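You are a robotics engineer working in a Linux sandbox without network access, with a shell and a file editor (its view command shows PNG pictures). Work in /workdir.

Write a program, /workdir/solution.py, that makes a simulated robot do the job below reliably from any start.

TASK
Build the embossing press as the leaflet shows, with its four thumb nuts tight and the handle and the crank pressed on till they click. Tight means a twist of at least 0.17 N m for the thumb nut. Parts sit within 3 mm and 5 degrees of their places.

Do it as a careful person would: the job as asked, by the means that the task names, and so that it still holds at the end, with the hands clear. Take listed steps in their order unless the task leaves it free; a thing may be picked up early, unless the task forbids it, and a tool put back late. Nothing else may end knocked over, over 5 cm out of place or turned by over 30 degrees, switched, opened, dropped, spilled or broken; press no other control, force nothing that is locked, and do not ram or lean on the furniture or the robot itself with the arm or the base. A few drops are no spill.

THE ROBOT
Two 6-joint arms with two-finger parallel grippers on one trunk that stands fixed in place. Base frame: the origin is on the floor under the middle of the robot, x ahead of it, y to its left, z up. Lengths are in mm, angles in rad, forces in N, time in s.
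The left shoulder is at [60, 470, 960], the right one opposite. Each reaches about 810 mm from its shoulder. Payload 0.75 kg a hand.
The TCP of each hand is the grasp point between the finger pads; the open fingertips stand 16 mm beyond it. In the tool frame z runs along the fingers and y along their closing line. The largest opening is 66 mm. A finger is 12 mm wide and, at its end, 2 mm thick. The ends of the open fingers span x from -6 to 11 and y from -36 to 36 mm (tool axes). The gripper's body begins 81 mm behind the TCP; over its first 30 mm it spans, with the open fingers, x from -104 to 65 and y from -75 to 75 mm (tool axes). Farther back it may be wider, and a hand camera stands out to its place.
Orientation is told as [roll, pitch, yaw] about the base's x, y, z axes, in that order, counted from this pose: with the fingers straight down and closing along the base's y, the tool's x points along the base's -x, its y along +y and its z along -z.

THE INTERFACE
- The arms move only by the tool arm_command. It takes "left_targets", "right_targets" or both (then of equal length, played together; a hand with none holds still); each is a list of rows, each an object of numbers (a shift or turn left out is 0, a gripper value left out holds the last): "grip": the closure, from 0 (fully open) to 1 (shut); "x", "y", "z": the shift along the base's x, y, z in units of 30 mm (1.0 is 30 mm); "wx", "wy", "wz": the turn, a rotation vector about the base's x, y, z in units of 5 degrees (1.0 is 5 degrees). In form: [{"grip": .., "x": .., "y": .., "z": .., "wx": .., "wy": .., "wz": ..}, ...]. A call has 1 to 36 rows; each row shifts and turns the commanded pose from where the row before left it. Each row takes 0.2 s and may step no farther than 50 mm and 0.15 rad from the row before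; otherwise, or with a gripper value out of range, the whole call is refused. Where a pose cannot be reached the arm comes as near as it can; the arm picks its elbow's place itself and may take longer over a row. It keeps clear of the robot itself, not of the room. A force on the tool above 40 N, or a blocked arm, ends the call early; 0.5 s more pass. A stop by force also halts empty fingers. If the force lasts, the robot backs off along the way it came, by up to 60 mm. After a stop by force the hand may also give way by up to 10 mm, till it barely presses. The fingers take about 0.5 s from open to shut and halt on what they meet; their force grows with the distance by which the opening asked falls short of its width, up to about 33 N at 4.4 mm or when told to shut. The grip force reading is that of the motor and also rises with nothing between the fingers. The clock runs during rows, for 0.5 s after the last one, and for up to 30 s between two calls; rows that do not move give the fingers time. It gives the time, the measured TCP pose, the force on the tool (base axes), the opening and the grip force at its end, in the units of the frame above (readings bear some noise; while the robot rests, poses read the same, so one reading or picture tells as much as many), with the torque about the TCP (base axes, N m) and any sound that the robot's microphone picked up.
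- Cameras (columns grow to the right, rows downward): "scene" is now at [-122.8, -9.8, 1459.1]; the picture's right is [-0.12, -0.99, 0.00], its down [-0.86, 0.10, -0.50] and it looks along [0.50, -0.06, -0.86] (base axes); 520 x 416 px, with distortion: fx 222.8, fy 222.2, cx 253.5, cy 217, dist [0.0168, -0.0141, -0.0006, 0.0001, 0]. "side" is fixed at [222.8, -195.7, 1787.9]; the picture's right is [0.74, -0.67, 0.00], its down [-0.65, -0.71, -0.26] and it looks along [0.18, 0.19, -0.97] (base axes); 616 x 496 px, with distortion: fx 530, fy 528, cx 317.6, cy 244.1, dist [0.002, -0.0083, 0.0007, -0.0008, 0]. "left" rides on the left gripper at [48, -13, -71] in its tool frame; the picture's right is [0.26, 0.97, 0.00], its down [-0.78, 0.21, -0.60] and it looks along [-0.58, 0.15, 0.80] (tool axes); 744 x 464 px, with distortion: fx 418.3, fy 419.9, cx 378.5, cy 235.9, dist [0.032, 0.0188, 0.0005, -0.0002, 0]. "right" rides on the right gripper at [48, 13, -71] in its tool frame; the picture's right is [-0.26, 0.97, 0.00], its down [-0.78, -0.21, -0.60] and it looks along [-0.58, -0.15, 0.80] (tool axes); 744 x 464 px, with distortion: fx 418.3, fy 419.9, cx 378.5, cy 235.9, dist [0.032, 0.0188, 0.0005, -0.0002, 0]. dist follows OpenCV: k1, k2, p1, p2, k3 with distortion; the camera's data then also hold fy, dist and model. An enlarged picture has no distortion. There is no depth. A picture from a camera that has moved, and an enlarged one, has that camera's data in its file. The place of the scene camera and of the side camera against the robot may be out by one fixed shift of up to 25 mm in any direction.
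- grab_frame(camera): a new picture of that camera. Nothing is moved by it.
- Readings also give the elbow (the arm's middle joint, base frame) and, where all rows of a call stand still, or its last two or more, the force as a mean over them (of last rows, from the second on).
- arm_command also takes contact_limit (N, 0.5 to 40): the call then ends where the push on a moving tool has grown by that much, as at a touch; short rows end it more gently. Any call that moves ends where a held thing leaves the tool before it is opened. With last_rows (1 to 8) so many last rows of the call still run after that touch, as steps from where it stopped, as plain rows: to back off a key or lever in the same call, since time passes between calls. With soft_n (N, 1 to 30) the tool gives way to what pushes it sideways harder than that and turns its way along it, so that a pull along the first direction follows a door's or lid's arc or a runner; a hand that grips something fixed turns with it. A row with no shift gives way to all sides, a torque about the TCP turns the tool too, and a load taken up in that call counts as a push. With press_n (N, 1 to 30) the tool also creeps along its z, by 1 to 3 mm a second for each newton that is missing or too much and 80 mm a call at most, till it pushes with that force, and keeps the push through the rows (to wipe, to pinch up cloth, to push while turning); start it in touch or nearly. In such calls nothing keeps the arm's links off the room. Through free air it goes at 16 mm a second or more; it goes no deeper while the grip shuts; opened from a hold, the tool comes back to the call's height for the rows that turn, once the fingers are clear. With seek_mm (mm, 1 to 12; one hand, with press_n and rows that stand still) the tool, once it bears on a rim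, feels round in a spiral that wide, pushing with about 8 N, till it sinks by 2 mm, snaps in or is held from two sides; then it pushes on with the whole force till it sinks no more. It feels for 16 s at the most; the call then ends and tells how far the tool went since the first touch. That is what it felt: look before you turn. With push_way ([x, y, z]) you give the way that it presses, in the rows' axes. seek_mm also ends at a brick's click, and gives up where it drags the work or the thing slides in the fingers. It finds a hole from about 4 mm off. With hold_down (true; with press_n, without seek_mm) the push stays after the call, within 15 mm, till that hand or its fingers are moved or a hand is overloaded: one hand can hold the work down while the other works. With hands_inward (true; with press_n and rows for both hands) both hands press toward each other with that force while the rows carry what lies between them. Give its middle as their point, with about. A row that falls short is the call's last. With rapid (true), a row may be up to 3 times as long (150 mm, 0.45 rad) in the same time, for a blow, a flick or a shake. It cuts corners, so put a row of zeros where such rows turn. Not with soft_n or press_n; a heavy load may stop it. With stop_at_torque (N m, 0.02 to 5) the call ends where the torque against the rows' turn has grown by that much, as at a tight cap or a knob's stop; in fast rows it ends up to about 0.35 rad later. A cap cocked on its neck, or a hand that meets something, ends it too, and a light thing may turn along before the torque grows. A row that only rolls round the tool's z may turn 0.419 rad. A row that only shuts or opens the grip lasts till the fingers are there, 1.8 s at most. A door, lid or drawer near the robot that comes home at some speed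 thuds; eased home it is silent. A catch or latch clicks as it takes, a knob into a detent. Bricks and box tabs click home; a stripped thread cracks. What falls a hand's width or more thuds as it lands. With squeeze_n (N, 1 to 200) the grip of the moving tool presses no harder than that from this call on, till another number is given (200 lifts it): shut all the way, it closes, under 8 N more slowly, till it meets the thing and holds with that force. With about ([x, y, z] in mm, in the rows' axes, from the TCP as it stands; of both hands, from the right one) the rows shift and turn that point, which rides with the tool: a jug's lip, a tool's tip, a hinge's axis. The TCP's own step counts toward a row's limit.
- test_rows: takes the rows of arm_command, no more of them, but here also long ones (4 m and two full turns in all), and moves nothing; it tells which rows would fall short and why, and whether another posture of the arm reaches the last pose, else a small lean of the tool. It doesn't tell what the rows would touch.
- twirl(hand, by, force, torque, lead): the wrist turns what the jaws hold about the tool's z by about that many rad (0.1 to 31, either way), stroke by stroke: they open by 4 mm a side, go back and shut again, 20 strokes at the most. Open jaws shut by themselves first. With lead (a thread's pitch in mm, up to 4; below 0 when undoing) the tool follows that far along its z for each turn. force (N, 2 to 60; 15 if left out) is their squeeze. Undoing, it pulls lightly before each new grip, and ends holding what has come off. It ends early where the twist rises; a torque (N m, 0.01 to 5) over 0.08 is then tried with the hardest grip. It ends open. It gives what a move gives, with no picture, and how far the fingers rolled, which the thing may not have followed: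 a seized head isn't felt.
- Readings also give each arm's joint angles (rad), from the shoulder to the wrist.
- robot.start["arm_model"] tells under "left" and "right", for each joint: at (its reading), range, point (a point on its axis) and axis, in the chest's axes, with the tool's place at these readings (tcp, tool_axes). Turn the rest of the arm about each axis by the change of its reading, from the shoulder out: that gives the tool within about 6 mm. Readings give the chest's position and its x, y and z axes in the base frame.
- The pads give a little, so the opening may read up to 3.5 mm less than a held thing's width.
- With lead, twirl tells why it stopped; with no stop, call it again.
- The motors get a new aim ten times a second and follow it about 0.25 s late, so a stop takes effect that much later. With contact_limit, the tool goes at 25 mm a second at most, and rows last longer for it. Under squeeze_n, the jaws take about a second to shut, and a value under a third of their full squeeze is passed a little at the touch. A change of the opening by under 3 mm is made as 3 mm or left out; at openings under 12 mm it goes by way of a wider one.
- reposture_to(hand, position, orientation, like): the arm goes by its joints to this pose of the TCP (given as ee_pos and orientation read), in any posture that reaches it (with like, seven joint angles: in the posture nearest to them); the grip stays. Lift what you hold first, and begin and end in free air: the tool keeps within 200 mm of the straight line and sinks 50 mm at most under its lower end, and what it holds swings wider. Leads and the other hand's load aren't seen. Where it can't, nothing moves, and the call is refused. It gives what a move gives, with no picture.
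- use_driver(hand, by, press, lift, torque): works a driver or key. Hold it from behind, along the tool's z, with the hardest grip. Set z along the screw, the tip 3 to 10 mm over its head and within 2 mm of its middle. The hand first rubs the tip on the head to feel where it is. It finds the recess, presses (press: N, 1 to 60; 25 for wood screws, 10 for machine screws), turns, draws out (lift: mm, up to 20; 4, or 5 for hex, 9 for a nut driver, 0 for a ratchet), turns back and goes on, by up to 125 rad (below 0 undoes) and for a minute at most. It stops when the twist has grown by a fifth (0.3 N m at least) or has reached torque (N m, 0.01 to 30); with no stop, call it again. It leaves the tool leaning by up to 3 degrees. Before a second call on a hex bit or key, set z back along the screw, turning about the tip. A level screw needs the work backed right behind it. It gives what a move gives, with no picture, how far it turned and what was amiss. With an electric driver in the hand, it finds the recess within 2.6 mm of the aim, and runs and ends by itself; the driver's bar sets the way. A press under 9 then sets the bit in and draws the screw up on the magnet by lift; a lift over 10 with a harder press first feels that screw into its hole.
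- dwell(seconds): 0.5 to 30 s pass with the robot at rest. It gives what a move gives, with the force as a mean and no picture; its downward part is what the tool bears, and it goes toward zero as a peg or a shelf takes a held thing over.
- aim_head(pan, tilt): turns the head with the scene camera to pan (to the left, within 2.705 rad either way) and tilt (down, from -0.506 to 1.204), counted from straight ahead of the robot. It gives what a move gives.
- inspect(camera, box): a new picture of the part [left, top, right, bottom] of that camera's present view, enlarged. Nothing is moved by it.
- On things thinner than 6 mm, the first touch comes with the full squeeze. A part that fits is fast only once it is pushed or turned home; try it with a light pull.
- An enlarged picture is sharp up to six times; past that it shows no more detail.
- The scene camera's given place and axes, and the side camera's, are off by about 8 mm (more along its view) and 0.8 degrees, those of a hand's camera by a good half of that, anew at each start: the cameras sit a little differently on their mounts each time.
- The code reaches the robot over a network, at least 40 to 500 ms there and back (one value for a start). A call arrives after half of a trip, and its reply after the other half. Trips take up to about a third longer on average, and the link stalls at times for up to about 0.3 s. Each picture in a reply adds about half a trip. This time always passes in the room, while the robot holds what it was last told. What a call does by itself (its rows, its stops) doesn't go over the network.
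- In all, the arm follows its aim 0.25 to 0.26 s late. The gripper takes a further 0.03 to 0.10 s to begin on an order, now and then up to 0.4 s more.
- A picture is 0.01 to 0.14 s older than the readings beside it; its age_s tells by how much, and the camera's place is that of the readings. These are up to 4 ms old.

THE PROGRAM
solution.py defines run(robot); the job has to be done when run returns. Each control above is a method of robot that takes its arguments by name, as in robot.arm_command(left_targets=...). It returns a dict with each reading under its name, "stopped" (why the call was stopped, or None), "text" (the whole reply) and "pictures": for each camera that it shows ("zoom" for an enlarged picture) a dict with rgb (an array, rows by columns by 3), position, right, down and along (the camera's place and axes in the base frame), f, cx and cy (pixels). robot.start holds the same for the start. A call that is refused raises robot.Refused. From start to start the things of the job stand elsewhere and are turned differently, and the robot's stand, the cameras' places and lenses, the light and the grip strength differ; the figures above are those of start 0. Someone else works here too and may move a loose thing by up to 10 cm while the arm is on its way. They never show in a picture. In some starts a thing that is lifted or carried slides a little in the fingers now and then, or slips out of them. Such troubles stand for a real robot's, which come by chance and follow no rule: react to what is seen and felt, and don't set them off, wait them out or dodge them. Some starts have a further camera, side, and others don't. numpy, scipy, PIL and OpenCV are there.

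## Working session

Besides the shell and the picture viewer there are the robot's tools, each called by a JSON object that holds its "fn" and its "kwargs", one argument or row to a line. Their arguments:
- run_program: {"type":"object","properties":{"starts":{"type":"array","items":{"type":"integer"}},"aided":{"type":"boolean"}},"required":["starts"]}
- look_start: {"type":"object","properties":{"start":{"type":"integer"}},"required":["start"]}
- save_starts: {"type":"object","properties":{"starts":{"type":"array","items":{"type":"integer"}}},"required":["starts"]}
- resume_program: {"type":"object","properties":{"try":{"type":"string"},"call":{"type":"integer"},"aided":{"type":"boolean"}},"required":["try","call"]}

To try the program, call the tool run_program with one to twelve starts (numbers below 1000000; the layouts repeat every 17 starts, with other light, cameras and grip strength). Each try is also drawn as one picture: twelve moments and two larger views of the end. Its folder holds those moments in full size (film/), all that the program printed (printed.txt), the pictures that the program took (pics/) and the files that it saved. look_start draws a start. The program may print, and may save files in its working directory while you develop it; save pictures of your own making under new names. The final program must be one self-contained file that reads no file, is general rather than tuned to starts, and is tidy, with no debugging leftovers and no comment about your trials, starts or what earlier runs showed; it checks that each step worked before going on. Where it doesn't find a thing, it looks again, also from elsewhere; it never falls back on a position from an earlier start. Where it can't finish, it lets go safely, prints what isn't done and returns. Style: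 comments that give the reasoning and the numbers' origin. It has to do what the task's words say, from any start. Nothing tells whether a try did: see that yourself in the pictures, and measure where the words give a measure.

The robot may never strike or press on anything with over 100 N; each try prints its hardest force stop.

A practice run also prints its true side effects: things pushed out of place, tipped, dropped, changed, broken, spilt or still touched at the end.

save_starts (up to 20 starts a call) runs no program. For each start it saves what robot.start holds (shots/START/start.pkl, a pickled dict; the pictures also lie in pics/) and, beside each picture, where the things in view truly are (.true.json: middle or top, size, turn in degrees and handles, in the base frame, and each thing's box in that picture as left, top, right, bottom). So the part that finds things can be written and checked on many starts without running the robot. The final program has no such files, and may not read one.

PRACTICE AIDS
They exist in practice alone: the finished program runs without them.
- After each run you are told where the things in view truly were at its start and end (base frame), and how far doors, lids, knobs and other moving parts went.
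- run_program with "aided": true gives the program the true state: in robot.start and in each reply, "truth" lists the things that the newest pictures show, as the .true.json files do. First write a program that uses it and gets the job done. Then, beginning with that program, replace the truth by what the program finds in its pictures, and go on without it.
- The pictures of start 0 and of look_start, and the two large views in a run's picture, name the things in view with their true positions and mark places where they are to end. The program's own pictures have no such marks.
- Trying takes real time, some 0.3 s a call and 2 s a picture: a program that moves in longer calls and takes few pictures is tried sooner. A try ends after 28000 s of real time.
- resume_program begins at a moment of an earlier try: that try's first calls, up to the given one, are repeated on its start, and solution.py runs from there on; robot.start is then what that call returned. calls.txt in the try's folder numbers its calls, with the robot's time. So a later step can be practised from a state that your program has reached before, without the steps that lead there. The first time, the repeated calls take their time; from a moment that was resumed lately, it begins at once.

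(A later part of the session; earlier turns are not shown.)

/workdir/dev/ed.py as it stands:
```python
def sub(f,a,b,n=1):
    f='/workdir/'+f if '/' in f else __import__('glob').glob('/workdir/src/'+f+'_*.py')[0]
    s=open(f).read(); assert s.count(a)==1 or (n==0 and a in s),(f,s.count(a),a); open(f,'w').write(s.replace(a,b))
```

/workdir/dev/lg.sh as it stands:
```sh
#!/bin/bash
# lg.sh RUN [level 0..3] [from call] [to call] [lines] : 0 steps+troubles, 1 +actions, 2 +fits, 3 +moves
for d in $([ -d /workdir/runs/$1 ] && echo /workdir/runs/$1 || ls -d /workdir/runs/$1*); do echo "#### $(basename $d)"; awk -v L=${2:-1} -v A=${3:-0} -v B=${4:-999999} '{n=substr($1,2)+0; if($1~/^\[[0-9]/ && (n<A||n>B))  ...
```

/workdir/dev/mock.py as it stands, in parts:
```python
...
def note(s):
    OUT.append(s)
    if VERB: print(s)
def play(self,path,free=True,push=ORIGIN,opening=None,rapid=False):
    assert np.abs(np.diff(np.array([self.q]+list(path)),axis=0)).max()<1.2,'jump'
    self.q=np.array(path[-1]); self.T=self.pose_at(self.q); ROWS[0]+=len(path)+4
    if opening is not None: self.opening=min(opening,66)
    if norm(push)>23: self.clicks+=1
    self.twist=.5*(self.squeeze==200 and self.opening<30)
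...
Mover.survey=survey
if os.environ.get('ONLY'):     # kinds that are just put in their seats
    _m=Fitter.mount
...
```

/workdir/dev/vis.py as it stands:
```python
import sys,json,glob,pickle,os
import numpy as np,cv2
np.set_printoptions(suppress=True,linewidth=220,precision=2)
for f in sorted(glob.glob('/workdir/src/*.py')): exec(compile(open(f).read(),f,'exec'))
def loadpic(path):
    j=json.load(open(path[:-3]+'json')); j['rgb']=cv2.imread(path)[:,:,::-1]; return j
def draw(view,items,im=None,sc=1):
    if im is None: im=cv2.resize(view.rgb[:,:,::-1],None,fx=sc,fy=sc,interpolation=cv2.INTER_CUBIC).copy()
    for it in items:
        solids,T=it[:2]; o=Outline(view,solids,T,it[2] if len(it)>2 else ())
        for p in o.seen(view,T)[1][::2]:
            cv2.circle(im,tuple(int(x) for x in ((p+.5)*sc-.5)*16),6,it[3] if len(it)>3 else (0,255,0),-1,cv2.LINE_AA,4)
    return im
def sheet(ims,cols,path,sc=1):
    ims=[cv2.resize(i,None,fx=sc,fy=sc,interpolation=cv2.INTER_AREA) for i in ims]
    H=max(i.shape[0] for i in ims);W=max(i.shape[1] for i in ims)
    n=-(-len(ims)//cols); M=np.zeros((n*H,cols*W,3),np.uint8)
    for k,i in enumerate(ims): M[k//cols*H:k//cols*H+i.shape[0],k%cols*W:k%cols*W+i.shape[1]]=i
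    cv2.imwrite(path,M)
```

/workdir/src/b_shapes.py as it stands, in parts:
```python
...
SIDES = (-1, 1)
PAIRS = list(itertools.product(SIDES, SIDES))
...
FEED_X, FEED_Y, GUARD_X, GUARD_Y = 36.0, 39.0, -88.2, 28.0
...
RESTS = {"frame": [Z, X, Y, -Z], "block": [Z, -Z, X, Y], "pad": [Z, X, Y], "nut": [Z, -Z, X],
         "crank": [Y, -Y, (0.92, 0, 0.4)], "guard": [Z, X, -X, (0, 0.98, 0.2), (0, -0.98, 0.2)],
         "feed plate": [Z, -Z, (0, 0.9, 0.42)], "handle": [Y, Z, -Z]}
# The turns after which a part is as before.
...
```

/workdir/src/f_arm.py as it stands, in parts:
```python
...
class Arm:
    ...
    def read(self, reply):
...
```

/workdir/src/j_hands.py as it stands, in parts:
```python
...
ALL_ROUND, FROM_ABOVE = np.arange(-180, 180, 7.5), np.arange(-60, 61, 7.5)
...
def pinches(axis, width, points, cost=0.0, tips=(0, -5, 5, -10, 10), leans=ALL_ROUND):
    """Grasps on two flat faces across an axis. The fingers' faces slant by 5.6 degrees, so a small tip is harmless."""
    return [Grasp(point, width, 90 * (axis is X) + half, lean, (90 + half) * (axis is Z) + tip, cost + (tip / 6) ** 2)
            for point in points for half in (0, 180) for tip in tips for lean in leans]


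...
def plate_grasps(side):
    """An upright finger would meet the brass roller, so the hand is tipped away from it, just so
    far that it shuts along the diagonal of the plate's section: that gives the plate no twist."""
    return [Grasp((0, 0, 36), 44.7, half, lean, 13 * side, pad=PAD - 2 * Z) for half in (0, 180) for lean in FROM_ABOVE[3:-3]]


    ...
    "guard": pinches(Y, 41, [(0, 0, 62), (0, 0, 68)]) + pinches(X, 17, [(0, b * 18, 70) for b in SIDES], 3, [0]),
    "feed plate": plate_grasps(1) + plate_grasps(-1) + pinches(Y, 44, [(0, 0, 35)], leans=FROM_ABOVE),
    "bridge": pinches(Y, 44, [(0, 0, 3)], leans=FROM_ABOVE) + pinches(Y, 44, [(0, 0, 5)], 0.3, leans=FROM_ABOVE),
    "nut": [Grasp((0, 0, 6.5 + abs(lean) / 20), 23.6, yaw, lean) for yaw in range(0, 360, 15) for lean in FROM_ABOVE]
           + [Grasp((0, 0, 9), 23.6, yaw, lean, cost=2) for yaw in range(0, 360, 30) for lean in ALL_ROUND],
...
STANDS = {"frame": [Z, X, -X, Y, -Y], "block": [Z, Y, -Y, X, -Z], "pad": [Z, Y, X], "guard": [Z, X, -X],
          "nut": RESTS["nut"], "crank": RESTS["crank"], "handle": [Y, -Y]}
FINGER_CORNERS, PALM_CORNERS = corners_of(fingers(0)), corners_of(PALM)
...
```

```bash
cd /workdir; cat src/h_survey.py src/k_base.py; cat dev/hooks.py
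```

```text
# ----------------------------------------------------------------------------------------------
# Finding things whose place isn't known: colour patches suggest places, the outline in colour
# picks the likely turns, and the edges decide.
# ----------------------------------------------------------------------------------------------

# The colour by which a kind is spotted, and about how wide (mm) that patch is.
MARKS = {"base": ("teal", 130), "tray": ("wood", 250), "frame": ("teal", 40), "guard": ("red", 35),
         "bridge": ("teal", 65), "feed plate": ("white", 50), "brass roller": ("brass", 35),
         "steel roller": ("white", 16), "crank": ("red", 18), "block": ("bronze", 32), "nut": ("yellow", 23),
         "handle": ("black", 24), "pad": ("black", 24)}
RAISED = {"bridge": 9, "steel roller": 1, "brass roller": 1}      # by their holders on the tray
WORKPLACE = np.array([(x, y, TABLE) for x in (220, 830) for y in (-640, 600)])     # as far as the arms reach


class Survey(Sight):
    def __init__(self, robot):
        super().__init__(robot)
        self.head = self.base = self.table = None
        self.trays = []

    def on_table(self, points, margin=0.0):
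        inside = ((points[..., :2] > WORKPLACE[0, :2]) & (points[..., :2] < WORKPLACE[-1, :2])).all(-1)
        return inside if self.table is None else inside & (apply(inv(self.table.T), points)[..., 0] > margin)

    def ground(self, points):
        """The height of what lies under these points, and whether that is one plain surface."""
        for tray_ in self.trays:
            local = apply(inv(tray_.T), points)[:, :2]
            beyond = (np.abs(local) - (155, 130)).max(1)
            if beyond.min() < 3:
                plain = beyond.max() < -6 and all(norm(local - s.middle[:2]).min() > 15 for s in tray_.solids[5:])
                return TABLE + TRAY_FLOOR * (beyond < 0).mean(), plain
        return TABLE, True

    def leeway(self, solids, T, across, yaw):
        """The doubt about a shape that lies at about T. On a rim or holder it may be 4 mm higher at one end."""
        corners = apply(T, corners_of(solids))
        if solids[0].colour == "wood" or self.ground(corners)[1]:
            return spread(across, 0.3, 0.2, yaw)
        return spread(across, 3, 4 / norm(corners - corners.mean(0)).max() / DEG, yaw)

    def search(self, view, kind, count, rests=1, thing=None):
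        """Poses at which the view shows a thing of this kind that isn't known yet, with scores up to 2."""
        view.T = view.camera.T
        colour, width = MARKS[kind]
        solids = SHAPES[kind] + [s for p in self.parts if thing and p.holder is thing for s in placed(p.solids, p.local)]
        screens = self.in_front(view, thing)
        colours = Colours(view, screens)
        floor = view.on_level(np.mgrid[:view.size[0], :view.size[1]].T, TABLE + 10)
        scale = view.f / norm(floor[view.size[1] // 2, view.size[0] // 2] - view.eye)
        mark = corners_of([s for s in solids if s.colour == colour])
        reach = int(0.8 * scale * norm(mark - mark.mean(0)).max())
        found = []
        for pixel in colours.patches(colour, width * scale, self.on_table(floor, -10), count + 4):
            guesses = []
            level = self.ground(floor[None, pixel[1], pixel[0]])[0]
            level += RAISED.get(kind, 0) * (level > TABLE)
            for up in RESTS.get(kind, [Z])[:rests]:
                period = 360 / len(LIKE.get(kind, [0])) if abs(up[2]) == 1 else 360
                for yaw in np.arange(0, period, 30 if period < 90 else 7.5) * DEG:
                    T = resting(kind, up, Z * level, yaw)
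                    spot = apply(T, mark.mean(0))
                    guesses.append(colours.match(solids, shifted(T, view.on_level(pixel, spot[2]) - spot), reach))
            guesses.sort(key=lambda guess: -guess[0])
            guesses = [guess for guess in guesses[:40] if guess[0] > max(0.38, guesses[0][0] - 0.15)]
            if guesses:
                near = near_sight(view, screens, apply(guesses[0][1], corners_of(solids)))
                guesses.sort(key=lambda guess: -guess[0] - 2 * rough_fit(view, solids, guess[1], near, 6)[2])
                found.append(max((self.weigh(view, colours, solids, T, near) for _, T in guesses[:2 + rests]),
                                 key=lambda weighed: weighed[0]))
        return found

    def weigh(self, view, colours, solids, T, screens):
        """Fit a guess to the edges, and score it by edges and colours."""
        doubt = self.leeway(solids, T, 5, 3) + self.belief.doubt(Thing(None, T), view.camera)
        fit = locate(view, solids, T, doubt, screens, 6)
        return fit.quality + colours.match(solids, fit.T)[0], fit.T, T

    def best_found(self, views, kind, count, rests=1, thing=None):
        """Of what the views show, the best few that don't overlap: each with its view, fit and guess."""
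        found = [(score, view, T, guess) for view in views for score, T, guess in self.search(view, kind, count, rests, thing)]
        chosen = []
        for score, view, T, guess in sorted(found, key=lambda f: -f[0]):
            if score > (1.25 if kind in ("nut", "feed plate") else 1.1) and all(gap(SHAPES[kind], T, cloud(placed(SHAPES[kind], c[1]), 3)) > 3
                                    or norm(T[:3, 3] - c[1][:3, 3]) > 0.8 * MARKS[kind][1] for c in chosen):
                chosen.append((view, T, guess))
        return chosen[:count]

    def adopt(self, thing, view, T, guess):
        """Take a found pose for the thing, and learn from the view about both the thing and the camera."""
        doubt = self.leeway(thing.solids, guess, 60, 20)
        self.belief.put(thing, guess, doubt)
        doubt = self.belief.doubt(thing, view.camera)
        fit = refine(view, thing.solids, T, guess, doubt, self.screens(view, thing), spread(1, 1, 1, 1))
        fit.T = view.camera.T @ inv(view.T) @ fit.T
        self.belief.learn(thing, view.camera, fit)
        return thing

    def new_part(self, kind, T=np.eye(4), cov=np.eye(6)):
        self.parts.append(self.belief.add(Thing(kind, T), cov))
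        return self.parts[-1]

    def of_kind(self, kind):
        return [part for part in self.parts if part.kind == kind]

    def take_stock(self, views, wanted, rests=1):
        """Find the wanted things that aren't known yet."""
        for kind, count in wanted.items():
            missing = count - len(self.of_kind(kind))
            if missing > 0:
                for found in self.best_found(views, kind, missing, max(rests, 2 * (kind == "handle"))):
                    self.adopt(self.new_part(kind), *found)

    def furniture(self, tiles, wide):
        """Find the two trays, and from them the table's near edge and the leaflet behind them."""
        self.take_stock(tiles, {"tray": 2})
        self.trays = sorted(self.of_kind("tray"), key=lambda t: -t.T[1, 3])
        if len(self.trays) < 2:
            raise Trouble("the trays aren't both in sight")
        for tray_ in self.trays:
            tray_.local = flat_pose(*tray_.T[:3, 3], wrap(yaw_of(tray_.T), np.pi))
        self.trays[0].kind = "small parts' tray"
        self.trays[0].solids = SHAPES[self.trays[0].kind]
        between = pose(np.mean([t.T[:3, 3] for t in self.trays], axis=0))
        self.table = self.new_part("table", shifted(between, -X * 205), spread(12, 0.01, 0.01, 1))
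        self.see(tiles[1:2], self.table)
        self.see([wide], self.new_part("leaflet", shifted(between, X * 220), spread(25, 0.1, 0.1, 4)))


# ----------------------------------------------------------------------------------------------
# Setting the base where both arms reach all of it. It is too heavy to lift, so it is drawn along
# by a stud and follows like a trailer. Places on the table are complex numbers here.
# ----------------------------------------------------------------------------------------------

STUDS = [complex(a * STUD_X, b * STUD_Y) for a, b in PAIRS]
FOOT = np.array([complex(x, y) for x in np.linspace(-102, 84, 11) for y in np.linspace(-62, 62, 8)
                 if x in (-102, 84) or abs(y) == 62])
HANDIEST = 345 + 10j        # midway between the arms, and as near to them as the robot's deck allows the hands


def trail(stud, angle, run):
    """Where the base goes (places and headings, in its own axes) on an arc of that turn and length.
    Friction acts at about 60 mm from the plate's middle, so the point that can't go sideways lies
    60 ** 2 / r behind the middle when the stud is r ahead of it."""
    middle, shares = FOOT.mean(), np.linspace(0, 1, 7)
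    ahead = (stud - middle) / abs(stud - middle)
    axle = middle - ahead * 60 ** 2 / abs(stud - middle)
    headings = np.exp(1j * angle * shares)
    chords = run * shares * np.sinc(angle * shares / (2 * np.pi)) * np.sqrt(headings)
    return axle + ahead * chords - axle * headings, headings


def on_top(place, heading):
    return flat_pose(place.real, place.imag, TABLE, np.angle(heading))


DRAGS = list(itertools.product(STUDS, np.arange(-80, 81, 10) * DEG, range(-120, 121, 20)))
TRAILS = np.array([trail(*drag) for drag in DRAGS])


def stud_grasps(stud):
    grasps = [Grasp((stud.real, stud.imag, z), 6, yaw, lean, cost=z / 15)
              for z in (36, 56) for yaw in range(0, 360, 20) for lean in range(-45, 46, 15)]
    hand, base = fingers(20) + PALM, cloud(SHAPES["base"], 2)
    return [grasp for grasp in grasps if gap(hand, grasp.T, base) > 4]


class Bench(Hands):
    def stand_for_press(self, floor):
        """The handiest free place. The crank's end points at the right shoulder: the arms are stiff
        only along their reach, and so each can also lean as its parts let it."""
        places = (np.arange(330, 620, 5)[:, None] + 1j * np.arange(-200, 100, 5)).ravel()
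        headings = complex(*self.arms[1].chain.shoulder[:2]) - places
        headings /= np.abs(headings)
        feet = places[:, None] + headings[:, None] * FOOT
        best = np.argmin(np.abs(places - HANDIEST) + 10 * np.maximum(18 - floor.room(feet.real, feet.imag).min(1), 0))
        return places[best], headings[best]

    def hold_for(self, index, grasps):
        """The best arm and grasp for a drag, with their cost."""
        poses = np.array([self.base.T @ shifted(on_top(*state), -Z * TABLE) for state in TRAILS[index].T[::2]])
        grips = np.array([grasp.T for grasp in grasps])
        stud = apply(grips[0], PAD)
        pull = unit(apply(inv(poses[0]) @ poses[1], stud) - stud)       # best across the fingers, or the stud rolls out
        costs = self.holding_costs(poses, grips, [grasp.cost for grasp in grasps]) + 6 * (1 - np.abs(grips[:, :3, 1] @ pull))
        side, best = np.unravel_index(costs.argmin(), costs.shape)
        return costs.min(), self.arms[side], grasps[best], poses

    def next_drag(self, floor, goal, facing):
        """The first of up to four drags that bring the base to the goal, by a beam search; None if it is there."""
        def left(places, headings):
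            return np.abs(places - goal) / 10 + np.abs(np.angle(headings / facing)) / (6 * DEG)

        def room(places, headings):
            feet = places[..., None] + headings[..., None] * FOOT
            return floor.room(feet.real, feet.imag).min(-1)

        places, headings = np.array([[complex(*self.base.T[:2, 3])], [np.exp(1j * yaw_of(self.base.T))]])
        best = (left(places, headings)[0] + 0.3 * max(10 - room(places, headings)[0], 0), None)
        studs = np.array([drag[0] for drag in DRAGS])
        efforts = 2 + np.abs(np.diff(TRAILS[:, 0] + TRAILS[:, 1] * studs[:, None])).sum(1) / 150
        grasps, obstacles = {stud: stud_grasps(stud) for stud in STUDS}, self.obstacles(self.base)
        spent, firsts, holds = np.zeros(1), None, {}
        for _ in range(4):
            ends = places[:, None] + headings[:, None] * TRAILS[:, 0, -1], headings[:, None] * TRAILS[:, 1, -1]
            source, drag = np.divmod(np.argsort(spent[:, None] + efforts + left(*ends), axis=None)[:6000], len(DRAGS))
            places, headings = (places[source, None] + headings[source, None] * TRAILS[drag, 0],
                                headings[source, None] * TRAILS[drag, 1])
            # The base strays from its arc by up to 15 mm, so less room than that costs ever more.
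            spent = spent[source] + efforts[drag] + (np.maximum(16 - room(places, headings)[:, 1:], 0) ** 2).mean(1) / 8
            places, headings = places[:, -1], headings[:, -1]
            keep = np.argsort(spent + left(places, headings))[:150]
            if firsts is None:
                for k in keep:
                    cost, arm, grasp, poses = self.hold_for(drag[k], grasps[studs[drag[k]]])
                    holds[drag[k]] = (arm, grasp, TRAILS[drag[k]])
                    spent[k] += 0.3 * cost - 1 if min(hand_room(obstacles, T @ grasp.T, 20) for T in poses) > 8 else np.inf
            firsts = (drag if firsts is None else firsts[source])[keep]
            places, headings, spent = places[keep], headings[keep], spent[keep]
            totals = spent + left(places, headings)
            if totals.min() < best[0]:
                best = (totals.min(), holds[firsts[totals.argmin()]])
        return best[1]

    def drag(self, arm, grasp, states):
        self.close_on(arm, self.base, grasp)
        tools = [self.base.T @ shifted(on_top(*state), -Z * TABLE) @ grasp.T for state in states.T]
        try:
            for start, goal in zip(tools, tools[1:]):       # the bare base slides at about 5 N
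                path = arm.line(arm.postures(start, arm.q)[0], goal, pitch=7, room=-0.1)
                if path:
                    arm.play(path, free=False, push=5 * unit(goal[:3, 3] - start[:3, 3]))
        finally:
            T = arm.T @ inv(grasp.T)
            self.belief.put(self.base, flat_pose(*T[:2, 3], TABLE, yaw_of(T)), spread(6, 0.05, 0.05, 5))
        self.let_go(arm)
        self.look_down(arm, apply(self.base.T, Z * 30), 290)
        self.check_base(arm, NUDGED, spread(15, 0.01, 0.01, 12))

    def clear_bench(self):
        """Move the parts that lie on the table where the base has to pass or to stand."""
        place = self.stand_for_press(Floor(self, self.trays))[0]
        way = [Thing("base", on_top(at, np.exp(1j * yaw))) for yaw in np.arange(0, 360, 30) * DEG
               for at in np.linspace(complex(*self.base.T[:2, 3]), place, 3)]
        swept = [s for thing in way for s in thing.body[:1]]
        for part in sorted(self.parts, key=lambda part: part.holder is None):
            if part.kind in KIT and (part.holder or (self.ground(part.corners)[0] < TABLE + TRAY_FLOOR
                                                     and gap(swept, np.eye(4), cloud(part.body)) < 10)):
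                self.find_lost(part.kind)
                spots = self.spots(part, *way) or (part.holder and self.homes[part])
                if spots:       # else the base has to go round it
                    arm, halt = self.fetch([part], spots)
                    self.put_down(arm, halt.T)

    def set_base(self):
        self.find_lost("base")
        for _ in range(10):
            floor = Floor(self, [part for part in self.parts if part not in (self.base, self.table)])
            hold = self.next_drag(floor, *self.stand_for_press(floor))
            if hold is None:
                break
            self.drag(*hold)
# ---- dev only: recording, overlays
import pickle, time, os, traceback
np.set_printoptions(suppress=True, linewidth=200, precision=1)
_LOG = open('log.txt', 'w', buffering=1)
class Rec:
    def __init__(s, r):
        s._r = r; s.start = r.start; s.Refused = r.Refused; s.n = 0; s.t = 0; s.truth = r.start.get('truth'); s.pics = 0
        global REC; REC = s
    def __getattr__(s, name):
        if name.startswith('__'): raise AttributeError(name)
        def f(**k):
            out = getattr(s._r, name)(**k); s.n += 1; s.t = out.get('t', s.t); s.truth = out.get('truth') or s.truth
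            s.pics += name in ('inspect', 'grab_frame')
            extra = [l for l in out['text'].split('\n') if not l.startswith(('t:', 'left_', 'right_', 'left joints allow', 'right joints allow', 'chest', 'head', 'stops so')) and l != getattr(s.__class__, 'hard', 0)]
            Rec.hard = next((l for l in extra if l.startswith('hardest')), getattr(Rec, 'hard', 0))
            if name not in ('inspect', 'grab_frame') and (extra or out['stopped']): log('   !', name, out['stopped'], ' | '.join(extra)[:400])
            return out
        return f
    def __getstate__(s): return {}
def log(*a): print('[%d %.0fs]' % (REC.n, REC.t), *a, file=_LOG)
def sd(step): return step / [1, 1, 1, DEG, DEG, DEG]
def overlay(view, items, name):
    im = cv2.LUT(view.rgb[:, :, ::-1].copy(), (255 * (np.arange(256) / 255) ** .75).astype(np.uint8))
    for solids, T, scr, col in items:
        o = Outline(view, solids, T, scr, most=500)
        if len(o.points):
            for p in o.seen(view, T)[1]: cv2.circle(im, tuple(int(x) for x in p * 16), 10, col, -1, cv2.LINE_AA, 4)
    cv2.putText(im, name, (3, 16), 0, .6, (0, 0, 0), 3); cv2.putText(im, name, (3, 16), 0, .6, (0, 255, 255), 1)
    os.makedirs('o', exist_ok=True); cv2.imwrite('o/' + name.replace(' ', '_') + '.jpg', im)
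_fit = Sight.fit
def _fit2(self, view, thing, *a, **k):
    t0 = time.process_time(); f = _fit(self, view, thing, *a, **k); t1 = time.process_time() - t0
    d = np.sqrt(np.diag(self.belief.doubt(thing, view.camera)))
    if not len(f.hits): return f
    log('   fit', view.camera.kind[0], thing.kind, 'q %.2f n %d' % (f.quality, len(f.hits)), 'd', sd(step_between(thing.T, f.T)), 'sd', sd(d), '%.1fs' % t1)
    if not (thing.kind in ('base', 'frame', 'bridge') and f.quality > .75): overlay(view, [(thing.solids, f.T, self.screens(view, thing), (0, 255, 0) if f.quality > .5 else (0, 0, 255))], '%04d%s %s%s' % (REC.n, view.camera.kind[0], thing.kind, self.parts.index(thing) if thing in self.parts else ''))
    return f
Sight.fit = _fit2
NAMES = {'press base': ('base', (-9, 0, 55)), 'side frame': ('frame', (0, 0, 36.5)), 'bronze bearing block': ('block', (0, 0, 14)), 'pressure pad': ('pad', (0, 0, 5)),
         'plain steel roller': ('steel roller', (5.5, 0, 0)), 'ribbed brass roller': ('brass roller', (-4, 0, 0)), 'feed plate': ('feed plate', (0, 0, 20.5)),
         'gear guard': ('guard', (0, 0, 38)), 'top bridge': ('bridge', (0, 0, 4)), 'thumb nut': ('nut', (0, 0, 7))}
def true_pose(t):
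    kind, c = NAMES[t['name']]
    return kind, flat_pose(*t['centre'], (t['yaw'] - 90 * ('roller' in kind)) * DEG) @ pose(-np.array(c))
import sys, types
def _module():
    m = types.ModuleType(__name__); m.__dict__.update(globals()); sys.modules[__name__] = m
def save(S, tag=''):
    _module()
    class P(pickle.Pickler):
        def persistent_id(s, o): return 'robot' if isinstance(o, Rec) else None
    with open('state%d.pkl' % REC.n, 'wb') as f: P(f).dump(S)
    log('SAVED', tag)
def load(path):
    _module()
    class U(pickle.Unpickler):
        def persistent_load(s, p): return REC
        def find_class(s, m, n): return globals()[n] if m == '<run_path>' else super().find_class(m, n)
    REC.n = int(path.split('state')[-1][:-4])
    return U(open(path, 'rb')).load()

def _wrap(cls, name, before=None, after=None):
    old = getattr(cls, name)
    def new(self, *a, **k):
        if before: before(self, *a, **k)
        r = old(self, *a, **k)
        if after: after(self, r, *a, **k)
        return r
    new.__name__ = name; setattr(cls, name, new)
def pid(S, p): return '%s%d' % (p.kind, S.parts.index(p))
def fr(arm): return 'F%s w%.1f' % (arm.force.round(0), arm.opening)
_wrap(Hands, 'close_on', lambda s, arm, part, g, sw=0: log(' take', pid(s, part), arm.name, 'lean %.0f' % (lean_of(part.T @ g.T) / DEG), 'sw', sw, 'at', part.middle, 'room %.1f' % hand_room(s.obstacles(part), part.T @ g.T, g.width + 9)),
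      lambda s, r, arm, part, g, sw=0: log('  shut', 'want %.1f' % g.width, fr(arm), 'miss', sd(step_between(part.T @ g.T, arm.T))))
_wrap(Hands, 'put_down', lambda s, arm, T: log(' put_down', arm.name, T[:3, 3]))
_wrap(Hands, 'set_aside', lambda s, arm: log(' set_aside', arm.name))
_wrap(Hands, 'take', None, lambda s, r, arm, part, g, sw: setattr(arm, 'l0', part.local))
_wrap(Hands, 'let_go', lambda s, arm: log('  let_go', arm.name, fr(arm)))
_wrap(Fitter, 'insert', lambda s, arm, seat, t: log(' insert', arm.name, 'lean %.0f' % (lean_of(seat.at(0) @ t @ inv(seat.part.local)) / DEG)))
def _st(s, r, arm, seat, *m):
    d = apply(inv(seat.at(0)), seat.part.T[:3, 3])
    log('  study', r, 'rel', d.round(2), 'h %.1f tilt %.1f yaw %.1f' % (seat.height, seat.tilt / DEG, wrap(yaw_of(inv(seat.at(0)) @ seat.part.T), np.pi) / DEG), fr(arm),
        *(['SLID', sd(step_between(arm.l0, arm.held.local))] if arm.held and hasattr(arm, 'l0') and np.abs(sd(step_between(arm.l0, arm.held.local))).max() > 2.5 else []))
_wrap(Fitter, 'study', None, _st)
_wrap(Mover, 'refind', lambda s, p: log(' refind', pid(s, p), p.middle), lambda s, r, p: log('  found', p.middle, 'up', p.T[2, :3]))
_wrap(Mover, 'route', None, lambda s, r, arm, g, o: r[0] > 3 and log('  LACK %.0f' % r[0], arm.name))
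def _tv(s, r, arm, goal, opening=None):
    d = arm.postures(goal)[0] - arm.q
    if np.abs(d).max() > 0.04: log('  OFF', arm.name, 'q', arm.q / DEG, 'd', d / DEG, fr(arm))
_wrap(Mover, 'travel', None, _tv)
_wrap(Job, 'stroke', None, lambda s, r, seat: log(' stroke', r[0].name, 'lean %.0f span %.0f' % (lean_of(r[1][0]) / DEG, len(r[1]) * 7.5)))
_wrap(Job, 'press', lambda s, arm, part, face, g, f: log(' press', part.kind, arm.name, 'lean %.0f' % (lean_of(part.T @ face @ g.T) / DEG)))
_wrap(Bench, 'drag', lambda s, arm, g, st: log(' drag', st[:, -1].round(2)), lambda s, r, *a: log('  base', s.base.T[:2, 3], '%.0f' % (yaw_of(s.base.T) / DEG)))
def _pl(arm, r, path, free=True, push=ORIGIN, **o):
    log('     mv', arm.name[0], len(path), 'free' * bool(free), push if norm(push) else '', sd(step_between(arm.pose_at(path[-1]), arm.T)), fr(arm), 'tw %.2f' % arm.twist)
_wrap(Arm, 'play', None, _pl)
_wrap(Survey, 'search', None, lambda s, r, view, kind, *a, **k: r and log('   search', kind, ['%.2f@%s' % (f[0], f[1][:2, 3].round(0)) for f in r]))
_wrap(Mover, 'survey', None, lambda s, r: log(' lost', [p.kind for p in s.parts if p.lost], 'base', s.base.T[:3, 3], '%.0f' % (yaw_of(s.base.T) / DEG)))
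RESUME = STOP = None; MAXSET = 4; SKIP = ()
class Stop(Exception): pass
def _persist(self, step, *a):
    k = self.count; self.count += 1
    seat = a[0] if a and isinstance(a[0], Seat) else None
    if k < self.done:
        if seat: seat.part = self.seated[k]
        return
    if STOP is not None and k >= STOP: save(self, k); raise Stop()
    if k in SKIP: return
    log('== STEP', k, step.__name__, seat and seat.kind, 'cpu %.0f' % time.process_time()); save(self, k)
    for self.setbacks in range(MAXSET + 1):
        try:
            step(*a); break
        except Trouble as e:
            log('!! TROUBLE', e, '@', '>'.join('%s' % f.name for f in traceback.extract_tb(e.__traceback__)[1:] if f.name != 'new'))
            if self.setbacks == MAXSET: raise
            save(self, 'trouble')
        self.recover()
    self.done = k + 1; self.seated[k] = seat and seat.part
Fitter.persist = _persist
def run(robot):
    robot = Rec(robot); job = None
    try:
        if RESUME:
            job = load(RESUME); Mover.survey = lambda s: None; job.recover()
        else:
            job = Job(robot); job.done, job.seated = 0, {}
        job.count = 0
        try:
            for doing in job.steps(): pass
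            log('== DONE cpu %.0f' % time.process_time()); print('built')
        except Trouble as e: log('== FAILED', e); print('FAILED', doing, e)
        save(job, 'end'); job.finish()
    except Stop: pass
    except Exception: log(traceback.format_exc()); print('CRASH')
```

```bash
cd /workdir; cat dev/ed.py; cat > /tmp/e1.py <<'EOF'
exec(open('/workdir/dev/ed.py').read())
sub('b','''"feed plate": [Z, -Z, (0, 0.9, 0.42)], "handle"''','''"feed plate": [Z, -Z, (0, 0.9, 0.42), (0.975, 0, 0.22)], "handle"''')
sub('j','''    "feed plate": plate_grasps(1) + plate_grasps(-1) + pinches(Y, 44, [(0, 0, 35)], leans=FROM_ABOVE),
''','''    "feed plate": plate_grasps(1) + plate_grasps(-1) + pinches(Y, 44, [(0, 0, 35)], leans=FROM_ABOVE)
                  + pinches(Y, 44, [(x, 0, 36) for x in (0, -20, 20)], 2, [0]),
''')
sub('j','''          "nut": RESTS["nut"], "crank": RESTS["crank"], "handle": [Y, -Y]}''','''          "handle": [Y, -Y], **{kind: RESTS[kind] for kind in ("nut", "crank", "feed plate")}}''')
EOF
python /tmp/e1.py; sed -i 's/if norm(push)>23/if np.max(norm(push))>23/' dev/mock.py
cat >> /tmp/mockadd.txt <<'EOF'
EOF
python - <<'EOF'
s=open('/workdir/dev/mock.py').read()
s=s.replace("if os.environ.get('ONLY'):","Mover.refind=lambda s,p:(note('refind'),setattr(p,'lost',False))\nif os.environ.get('ONLY'):",1)
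open('/workdir/dev/mock.py','w').write(s)
EOF
(OMP_NUM_THREADS=1 python dev/mock.py 7 > /tmp/m7.txt 2>&1 &) ; time OMP_NUM_THREADS=1 X=dev/drops.py ONLY=none KINDS="feed plate" N=3 python dev/mock.py 11; cat /tmp/m7.txt
```

```text
def sub(f,a,b,n=1):
    f='/workdir/'+f if '/' in f else __import__('glob').glob('/workdir/src/'+f+'_*.py')[0]
    s=open(f).read(); assert s.count(a)==1 or (n==0 and a in s),(f,s.count(a),a); open(f,'w').write(s.replace(a,b))
feed plate [0.0, 0.0, 1.0] L13>17(0.3) | R26>28(0.1) | R20>23(-1.6)
feed plate [-0.0, -0.0, -1.0] SHOVE1 !!there is no way to take the  | R45(-9.7) sw15 L55>28(0.1) | L38(-0.8) L55>28(0.1)
feed plate [0.0, 0.9, 0.4] SHOVE1 !!there is no way to take the  | SHOVE1 !!there is no way to take the  | SHOVE1 !!there is no way to take the 
feed plate [1.0, 0.0, 0.2] R10 R55>28(-0.0) | L63>23(0.4) | L63>23(0.3)
real	0m40.746s
user	0m40.103s
sys	0m0.187s
```

```bash
cd /workdir; ls runs | tail -14; dev/lg.sh 046 0 0 9999 30 | grep -v STEP | cut -c1-170
```

```text
045_start8
045_start9
046_start17
046_start18
046_start19
046_start20
046_start21
046_start22
046_start23
046_start28
046_start30
046_start31
046_start32
046_start33
#### 046_start17
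[107 261s] !! stopped in row 7 (right hand): the held thing left the tool @ set_base>drag>play>send>call
[116 279s] OFF right q [35.3 55.9 42.2 15.6 79.8 -73.5] d [0.4 -1 2.4 -1.2 -1.9 0.3] F[-1 -1 -1] w65.9
[117 279s] !! the right arm doesn't reach @ set_base>drag>close_on>slide
[493 927s] !! the block doesn't go in @ mount>insert
[629 1125s] !! the block doesn't go in @ mount>insert
[763 1326s] !! the block doesn't go in @ mount>insert
[897 1522s] !! the block doesn't go in @ mount>insert
[1033 1706s] !! the block doesn't go in @ mount>insert
[1163 1884s] !! the block doesn't go in @ mount>insert
[1163 1884s] == FAILED the block doesn't go in
#### 046_start18
[889 1224s] !! the guard doesn't go in @ mount>insert
[1663 2310s] !! the fingers missed the nut @ screw_down
[1878 2581s] !! the left arm doesn't reach @ mount>fetch>take>close_on>slide
[2030 2830s] OFF right q [61.2 45.9 79.6 -40.4 16.7 54.9] d [0 0.2 -0.4 -2.5 0.2 2.4] F[-0 -1 -1] w65.9
[2106 2945s] ! heard: snap
[2185 3070s] ! heard: snap
[2188 3076s] == DONE cpu 274
#### 046_start19
[469 804s] !! the block doesn't go in @ mount>insert
[599 988s] !! the block doesn't go in @ mount>insert
[731 1154s] !! the block doesn't go in @ mount>insert
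[857 1318s] !! the block doesn't go in @ mount>insert
[988 1483s] !! the block doesn't go in @ mount>insert
[1123 1653s] !! the block doesn't go in @ mount>insert
[1123 1653s] == FAILED the block doesn't go in
#### 046_start20
[1318 2153s] !! the right arm doesn't reach @ snap_on>mount>insert>travel
[1383 2256s] ! heard: snap
[1446 2370s] ! left OOR: row 4 (row 4: the arm would meet the robot's body; short by 10.0 mm and 0.0 rad)
[1469 2409s] ! heard: snap
[1472 2415s] == DONE cpu 249
#### 046_start21
[538 927s] !! the pad isn't where it should be @ mount>fetch>take>close_on>lose
[700 1159s] !! the pad doesn't go in @ mount>insert
[1043 1739s] !! the fingers missed the nut @ screw_down
[1198 2004s] !! the base isn't where it should be @ screw_down>sits>study>check_base>lose
[1299 2179s] !! the nut isn't where it should be @ mount>fetch>take>close_on>lose
[1482 2470s] !! the nut isn't where it should be @ mount>fetch>take>close_on>lose
[1496 2500s] !! the nut lies otherwise than it seemed @ mount>fetch>take>close_on
[1661 2725s] !! the nut doesn't go in @ mount>insert
[1802 2909s] !! the nut doesn't go in @ mount>insert
[1929 3070s] !! the nut doesn't go in @ mount>insert
[2057 3230s] !! the nut doesn't go in @ mount>insert
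[2057 3230s] == FAILED the nut doesn't go in
#### 046_start22
[1401 2208s] ! heard: snap
[1460 2295s] ! heard: snap
[1463 2299s] == DONE cpu 274
#### 046_start23
[147 264s] OFF left q [60 55.8 24.3 4.2 98 15] d [-0.2 -1.2 2.3 -0.1 -1.1 0.1] F[-4 5 -3] w15.2
[176 302s] !! the block isn't where it should be @ mount>fetch>take>close_on>lose
[387 613s] !! the right arm doesn't reach @ mount>insert>centre>slide
[392 621s] !! stopped in row 3 (right hand): the force on the tool passed its limit at 40 N @ mount>fetch>put_down>travel>follow>keep_to>play>send>call
[398 633s] OFF right q [19.8 40.1 85.6 -33 29.1 -40.6] d [0.5 1.5 0.7 -5.8 -0.9 6.3] F[2 0 -3] w26.4
[419 666s] OFF left q [70.5 10.3 124.6 -67.8 29.7 48.8] d [0.4 1.6 1.3 -6.7 0.2 6.8] F[0 -1 -1] w65.7
[1544 2314s] ! right OOR: row 8 (row 8: the arm would meet the robot's body; short by 9.0 mm and 0.0 rad)
[1545 2314s] OFF right q [60 20.8 125 -60.1 9.7 -101.9] d [-0.1 1.2 -0.4 -8 -0.2 8.1] F[0 -0 -2] w15.2
[1601 2387s] ! heard: snap
[1623 2434s] !! the left arm doesn't reach @ snap_on>mount>insert>centre>slide
[1705 2537s] ! heard: snap
[1708 2542s] == DONE cpu 323
#### 046_start28
[742 1110s] !! the feed plate isn't where it should be @ mount>fetch>take>close_on>lose
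[793 1192s] !! there is no way to take the feed plate @ mount>fetch
[810 1224s] !! there is no way to take the feed plate @ mount>fetch
[825 1249s] !! there is no way to take the feed plate @ mount>fetch
[840 1273s] !! there is no way to take the feed plate @ mount>fetch
[855 1297s] !! there is no way to take the feed plate @ mount>fetch
[870 1321s] !! there is no way to take the feed plate @ mount>fetch
[870 1321s] == FAILED there is no way to take the feed plate
#### 046_start30
[147 252s] !! the block isn't where it should be @ mount>fetch>take>close_on>lose
[297 522s] ! right OOR: row 18 (row 18: the arm is stretched; short by 12.0 mm and 0.035 rad)
[298 523s] OFF right q [89.5 43.8 14.1 -50.4 112.2 108.3] d [1.6 9.1 30.1 4.9 -24 32.9] F[-0 1 -1] w65.9
[417 668s] !! the block doesn't go in @ mount>insert
[548 837s] !! the block doesn't go in @ mount>insert
[673 1003s] !! the block doesn't go in @ mount>insert
[799 1162s] !! the block doesn't go in @ mount>insert
[932 1321s] !! the block doesn't go in @ mount>insert
[1064 1479s] !! the block doesn't go in @ mount>insert
[1064 1479s] == FAILED the block doesn't go in
#### 046_start31
[328 584s] !! the block isn't where it should be @ mount>fetch>take>close_on>lose
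[639 1134s] !! stopped in row 4 (right hand): the held thing left the tool @ mount>insert>travel>follow>keep_to>play>send>call
[656 1166s] !! there is no way to take the feed plate @ mount>fetch
[672 1195s] !! there is no way to take the feed plate @ mount>fetch
[689 1229s] !! the fingers missed the feed plate @ mount>fetch>take>close_on
[698 1245s] !! the feed plate isn't where it should be @ mount>fetch>take>close_on>lose
[709 1273s] !! the fingers missed the feed plate @ mount>fetch>take>close_on
[709 1273s] == FAILED the fingers missed the feed plate
#### 046_start32
[329 519s] !! the steel roller has slid in the fingers @ mount>insert
[982 1438s] !! stopped in row 11 (left hand): the force on the tool passed its limit at 40 N @ screw_down>play>send>call
[993 1457s] OFF right q [24.5 51.4 43.1 45.8 85.1 -148.9] d [0.1 -0.9 3.2 0.1 -2.1 -0.8] F[4 2 1] w65.9
[1007 1494s] !! stopped in row 3 (left hand): the held thing left the tool @ screw_down>play>send>call
[1011 1498s] OFF left q [56.6 41.7 41.3 1.1 94.9 42.5] d [-0.3 -1.6 4.8 0.2 -2.4 -0] F[-2 3 -2] w65.9
[1012 1502s] ! right OOR: row 10 (row 10: the arm is stretched; short by 8.0 mm and 0.035 rad)
[1013 1503s] ! right OOR: row 1 (row 1: the arm is stretched; short by 10.0 mm and 0.087 rad)
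[1014 1507s] ! right OOR: row 16 (row 16: joint 4 at its end (1 is at the shoulder); short by 2.0 mm and 0.122 rad)
[1015 1511s] ! right OOR: row 19 (row 19: joint 5 at its end (1 is at the shoulder); short by 5.0 mm and 0.14 rad)
[1016 1512s] !! the right arm has left its way @ screw_down>mount>stand_by>watch>travel>follow>keep_to
[1039 1575s] !! stopped in row 3 (left hand): the held thing left the tool @ screw_down>play>send>call
[1048 1586s] OFF left q [56 50 26.1 1.2 102.4 45.3] d [-0.3 -2.2 5.7 0.1 -3.3 -0.2] F[-2 4 -1] w65.9
[1051 1605s] ! right OOR: row 10 (row 10: the arm is stretched; short by 3.0 mm and 0.07 rad)
[1053 1613s] OFF right q [13.5 35.9 64 63.7 82.6 159.9] d [-0 17.8 -16.5 1.4 0.4 -1.3] F[-4 -1 -2] w65.9
[1578 2389s] !! the crank isn't where it should be @ snap_on>mount>fetch>take>close_on>lose
[1685 2620s] ! heard: snap
[1693 2640s] !! the handle isn't where it should be @ snap_on>mount>fetch>take>close_on>lose
[1711 2670s] !! the fingers missed the handle @ snap_on>mount>fetch>take>close_on
[1714 2674s] ! left OOR: row 1 (row 1: the arm can't take that pose from this posture; short by 0.0 mm and 0.052 rad)
[1720 2684s] OFF left q [27.2 53 57.2 22.8 58.2 -66.2] d [-0.1 1.4 -4.2 -0.3 4.1 1] F[3 -2 -1] w65.9
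[1721 2684s] !! the handle isn't where it should be @ snap_on>mount>fetch>take>close_on>lose
[1790 2787s] ! heard: snap
[1793 2792s] == DONE cpu 332
#### 046_start33
[135 266s] OFF left q [57.8 58.5 21.5 -1.3 84.8 -158.8] d [-0.2 -2.4 2.8 -0 -1.9 -0.3] F[4 -6 -0] w15.1
[213 359s] !! stopped in row 4 (left hand): the held thing left the tool @ mount>insert>travel>follow>keep_to>play>send>call
[224 377s] OFF right q [17.4 -17.3 102.3 -5.4 96.2 15.1] d [-0.8 -0.6 2.7 0.8 -2.7 0.2] F[2 1 1] w65.9
[1390 2276s] ! heard: snap
[1461 2394s] ! heard: snap
[1464 2399s] == DONE cpu 236
```

```bash
cd /workdir; cat > /tmp/e1.py <<'EOF'
exec(open('/workdir/dev/ed.py').read())
sub('j','''                  + pinches(Y, 44, [(x, 0, 36) for x in (0, -20, 20)], 2, [0]),
''','''                  + pinches(Y, 44, [(x, 0, 36) for x in (0, -20, 20)], 2, [0])
                  + pinches(Y, 14, [(a * FEED_X, 0, 14) for a in SIDES], 4)
                  + pinches(Z, 10, [(a * 18, b * 14, 36) for a, b in PAIRS], 2),
''')
EOF
python /tmp/e1.py;  time OMP_NUM_THREADS=1 X=dev/drops.py ONLY=none KINDS="feed plate" N=6 python dev/mock.py 11; cat /tmp/m7.txt
```

```text
feed plate [0.0, 0.0, 1.0] L13>17(0.3) | R26>28(0.1) | R20>23(-1.6) | SHOVE0 !!there is no way to take the  | R20>23(-1.6) | R38 R26>28(0.1)
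feed plate [-0.0, -0.0, -1.0] L45 L55>28(0.1) | L38 L55>28(0.1) | R30 R9 R45 L55>28(0.1) | L39 sw-15 L55>28(0.1) | R8 R9 R45 L55>28(0.1) | L45 L55>28(0.1)
feed plate [0.0, 0.9, 0.4] L25 L50 L63>23(0.3) | L50 L63>23(0.3) | L44 L63>23(0.3) | L48 L50 L63>23(0.3) | R30 R27 R55>28(0.0) | L44 L63>23(0.3)
feed plate [1.0, 0.0, 0.2] L63>23(0.3) | L55>28(0.1) | R55>28(0.1) | R40>40(-0.8) | L63>23(0.3) | L63>23(0.3)
## 7 42s cpu 1600s sim bas:R15 bas:L30 bas:R30 AT [415. -21.] -131 fra:L0>0 fra:L8>7 blo:L15>15 blo:L15>15 ste:R15>5(0.6) blo:L8>7 blo:L15>15 bra:R0>0 pad:L7>7(-0.3) pad:L16>16 gua:L9>9 fee:R14>19(0.4) fee:R13>17(0.2) bri:R0>0 nut:L15>15 turn:L16/112 nut:L7>8 turn:R1/330 nut:L0>0 turn:L1/338 nut:L22>23 turn:R1/338 cra:L52>[367. 135.] cra:R44>23 press:L5 press:R61 REPOSTURE han:L42>[372. 177.] han:L23>67 REPOSTURE REPOSTURE press:R0
real	5m24.775s
user	5m22.666s
sys	0m1.823s
```

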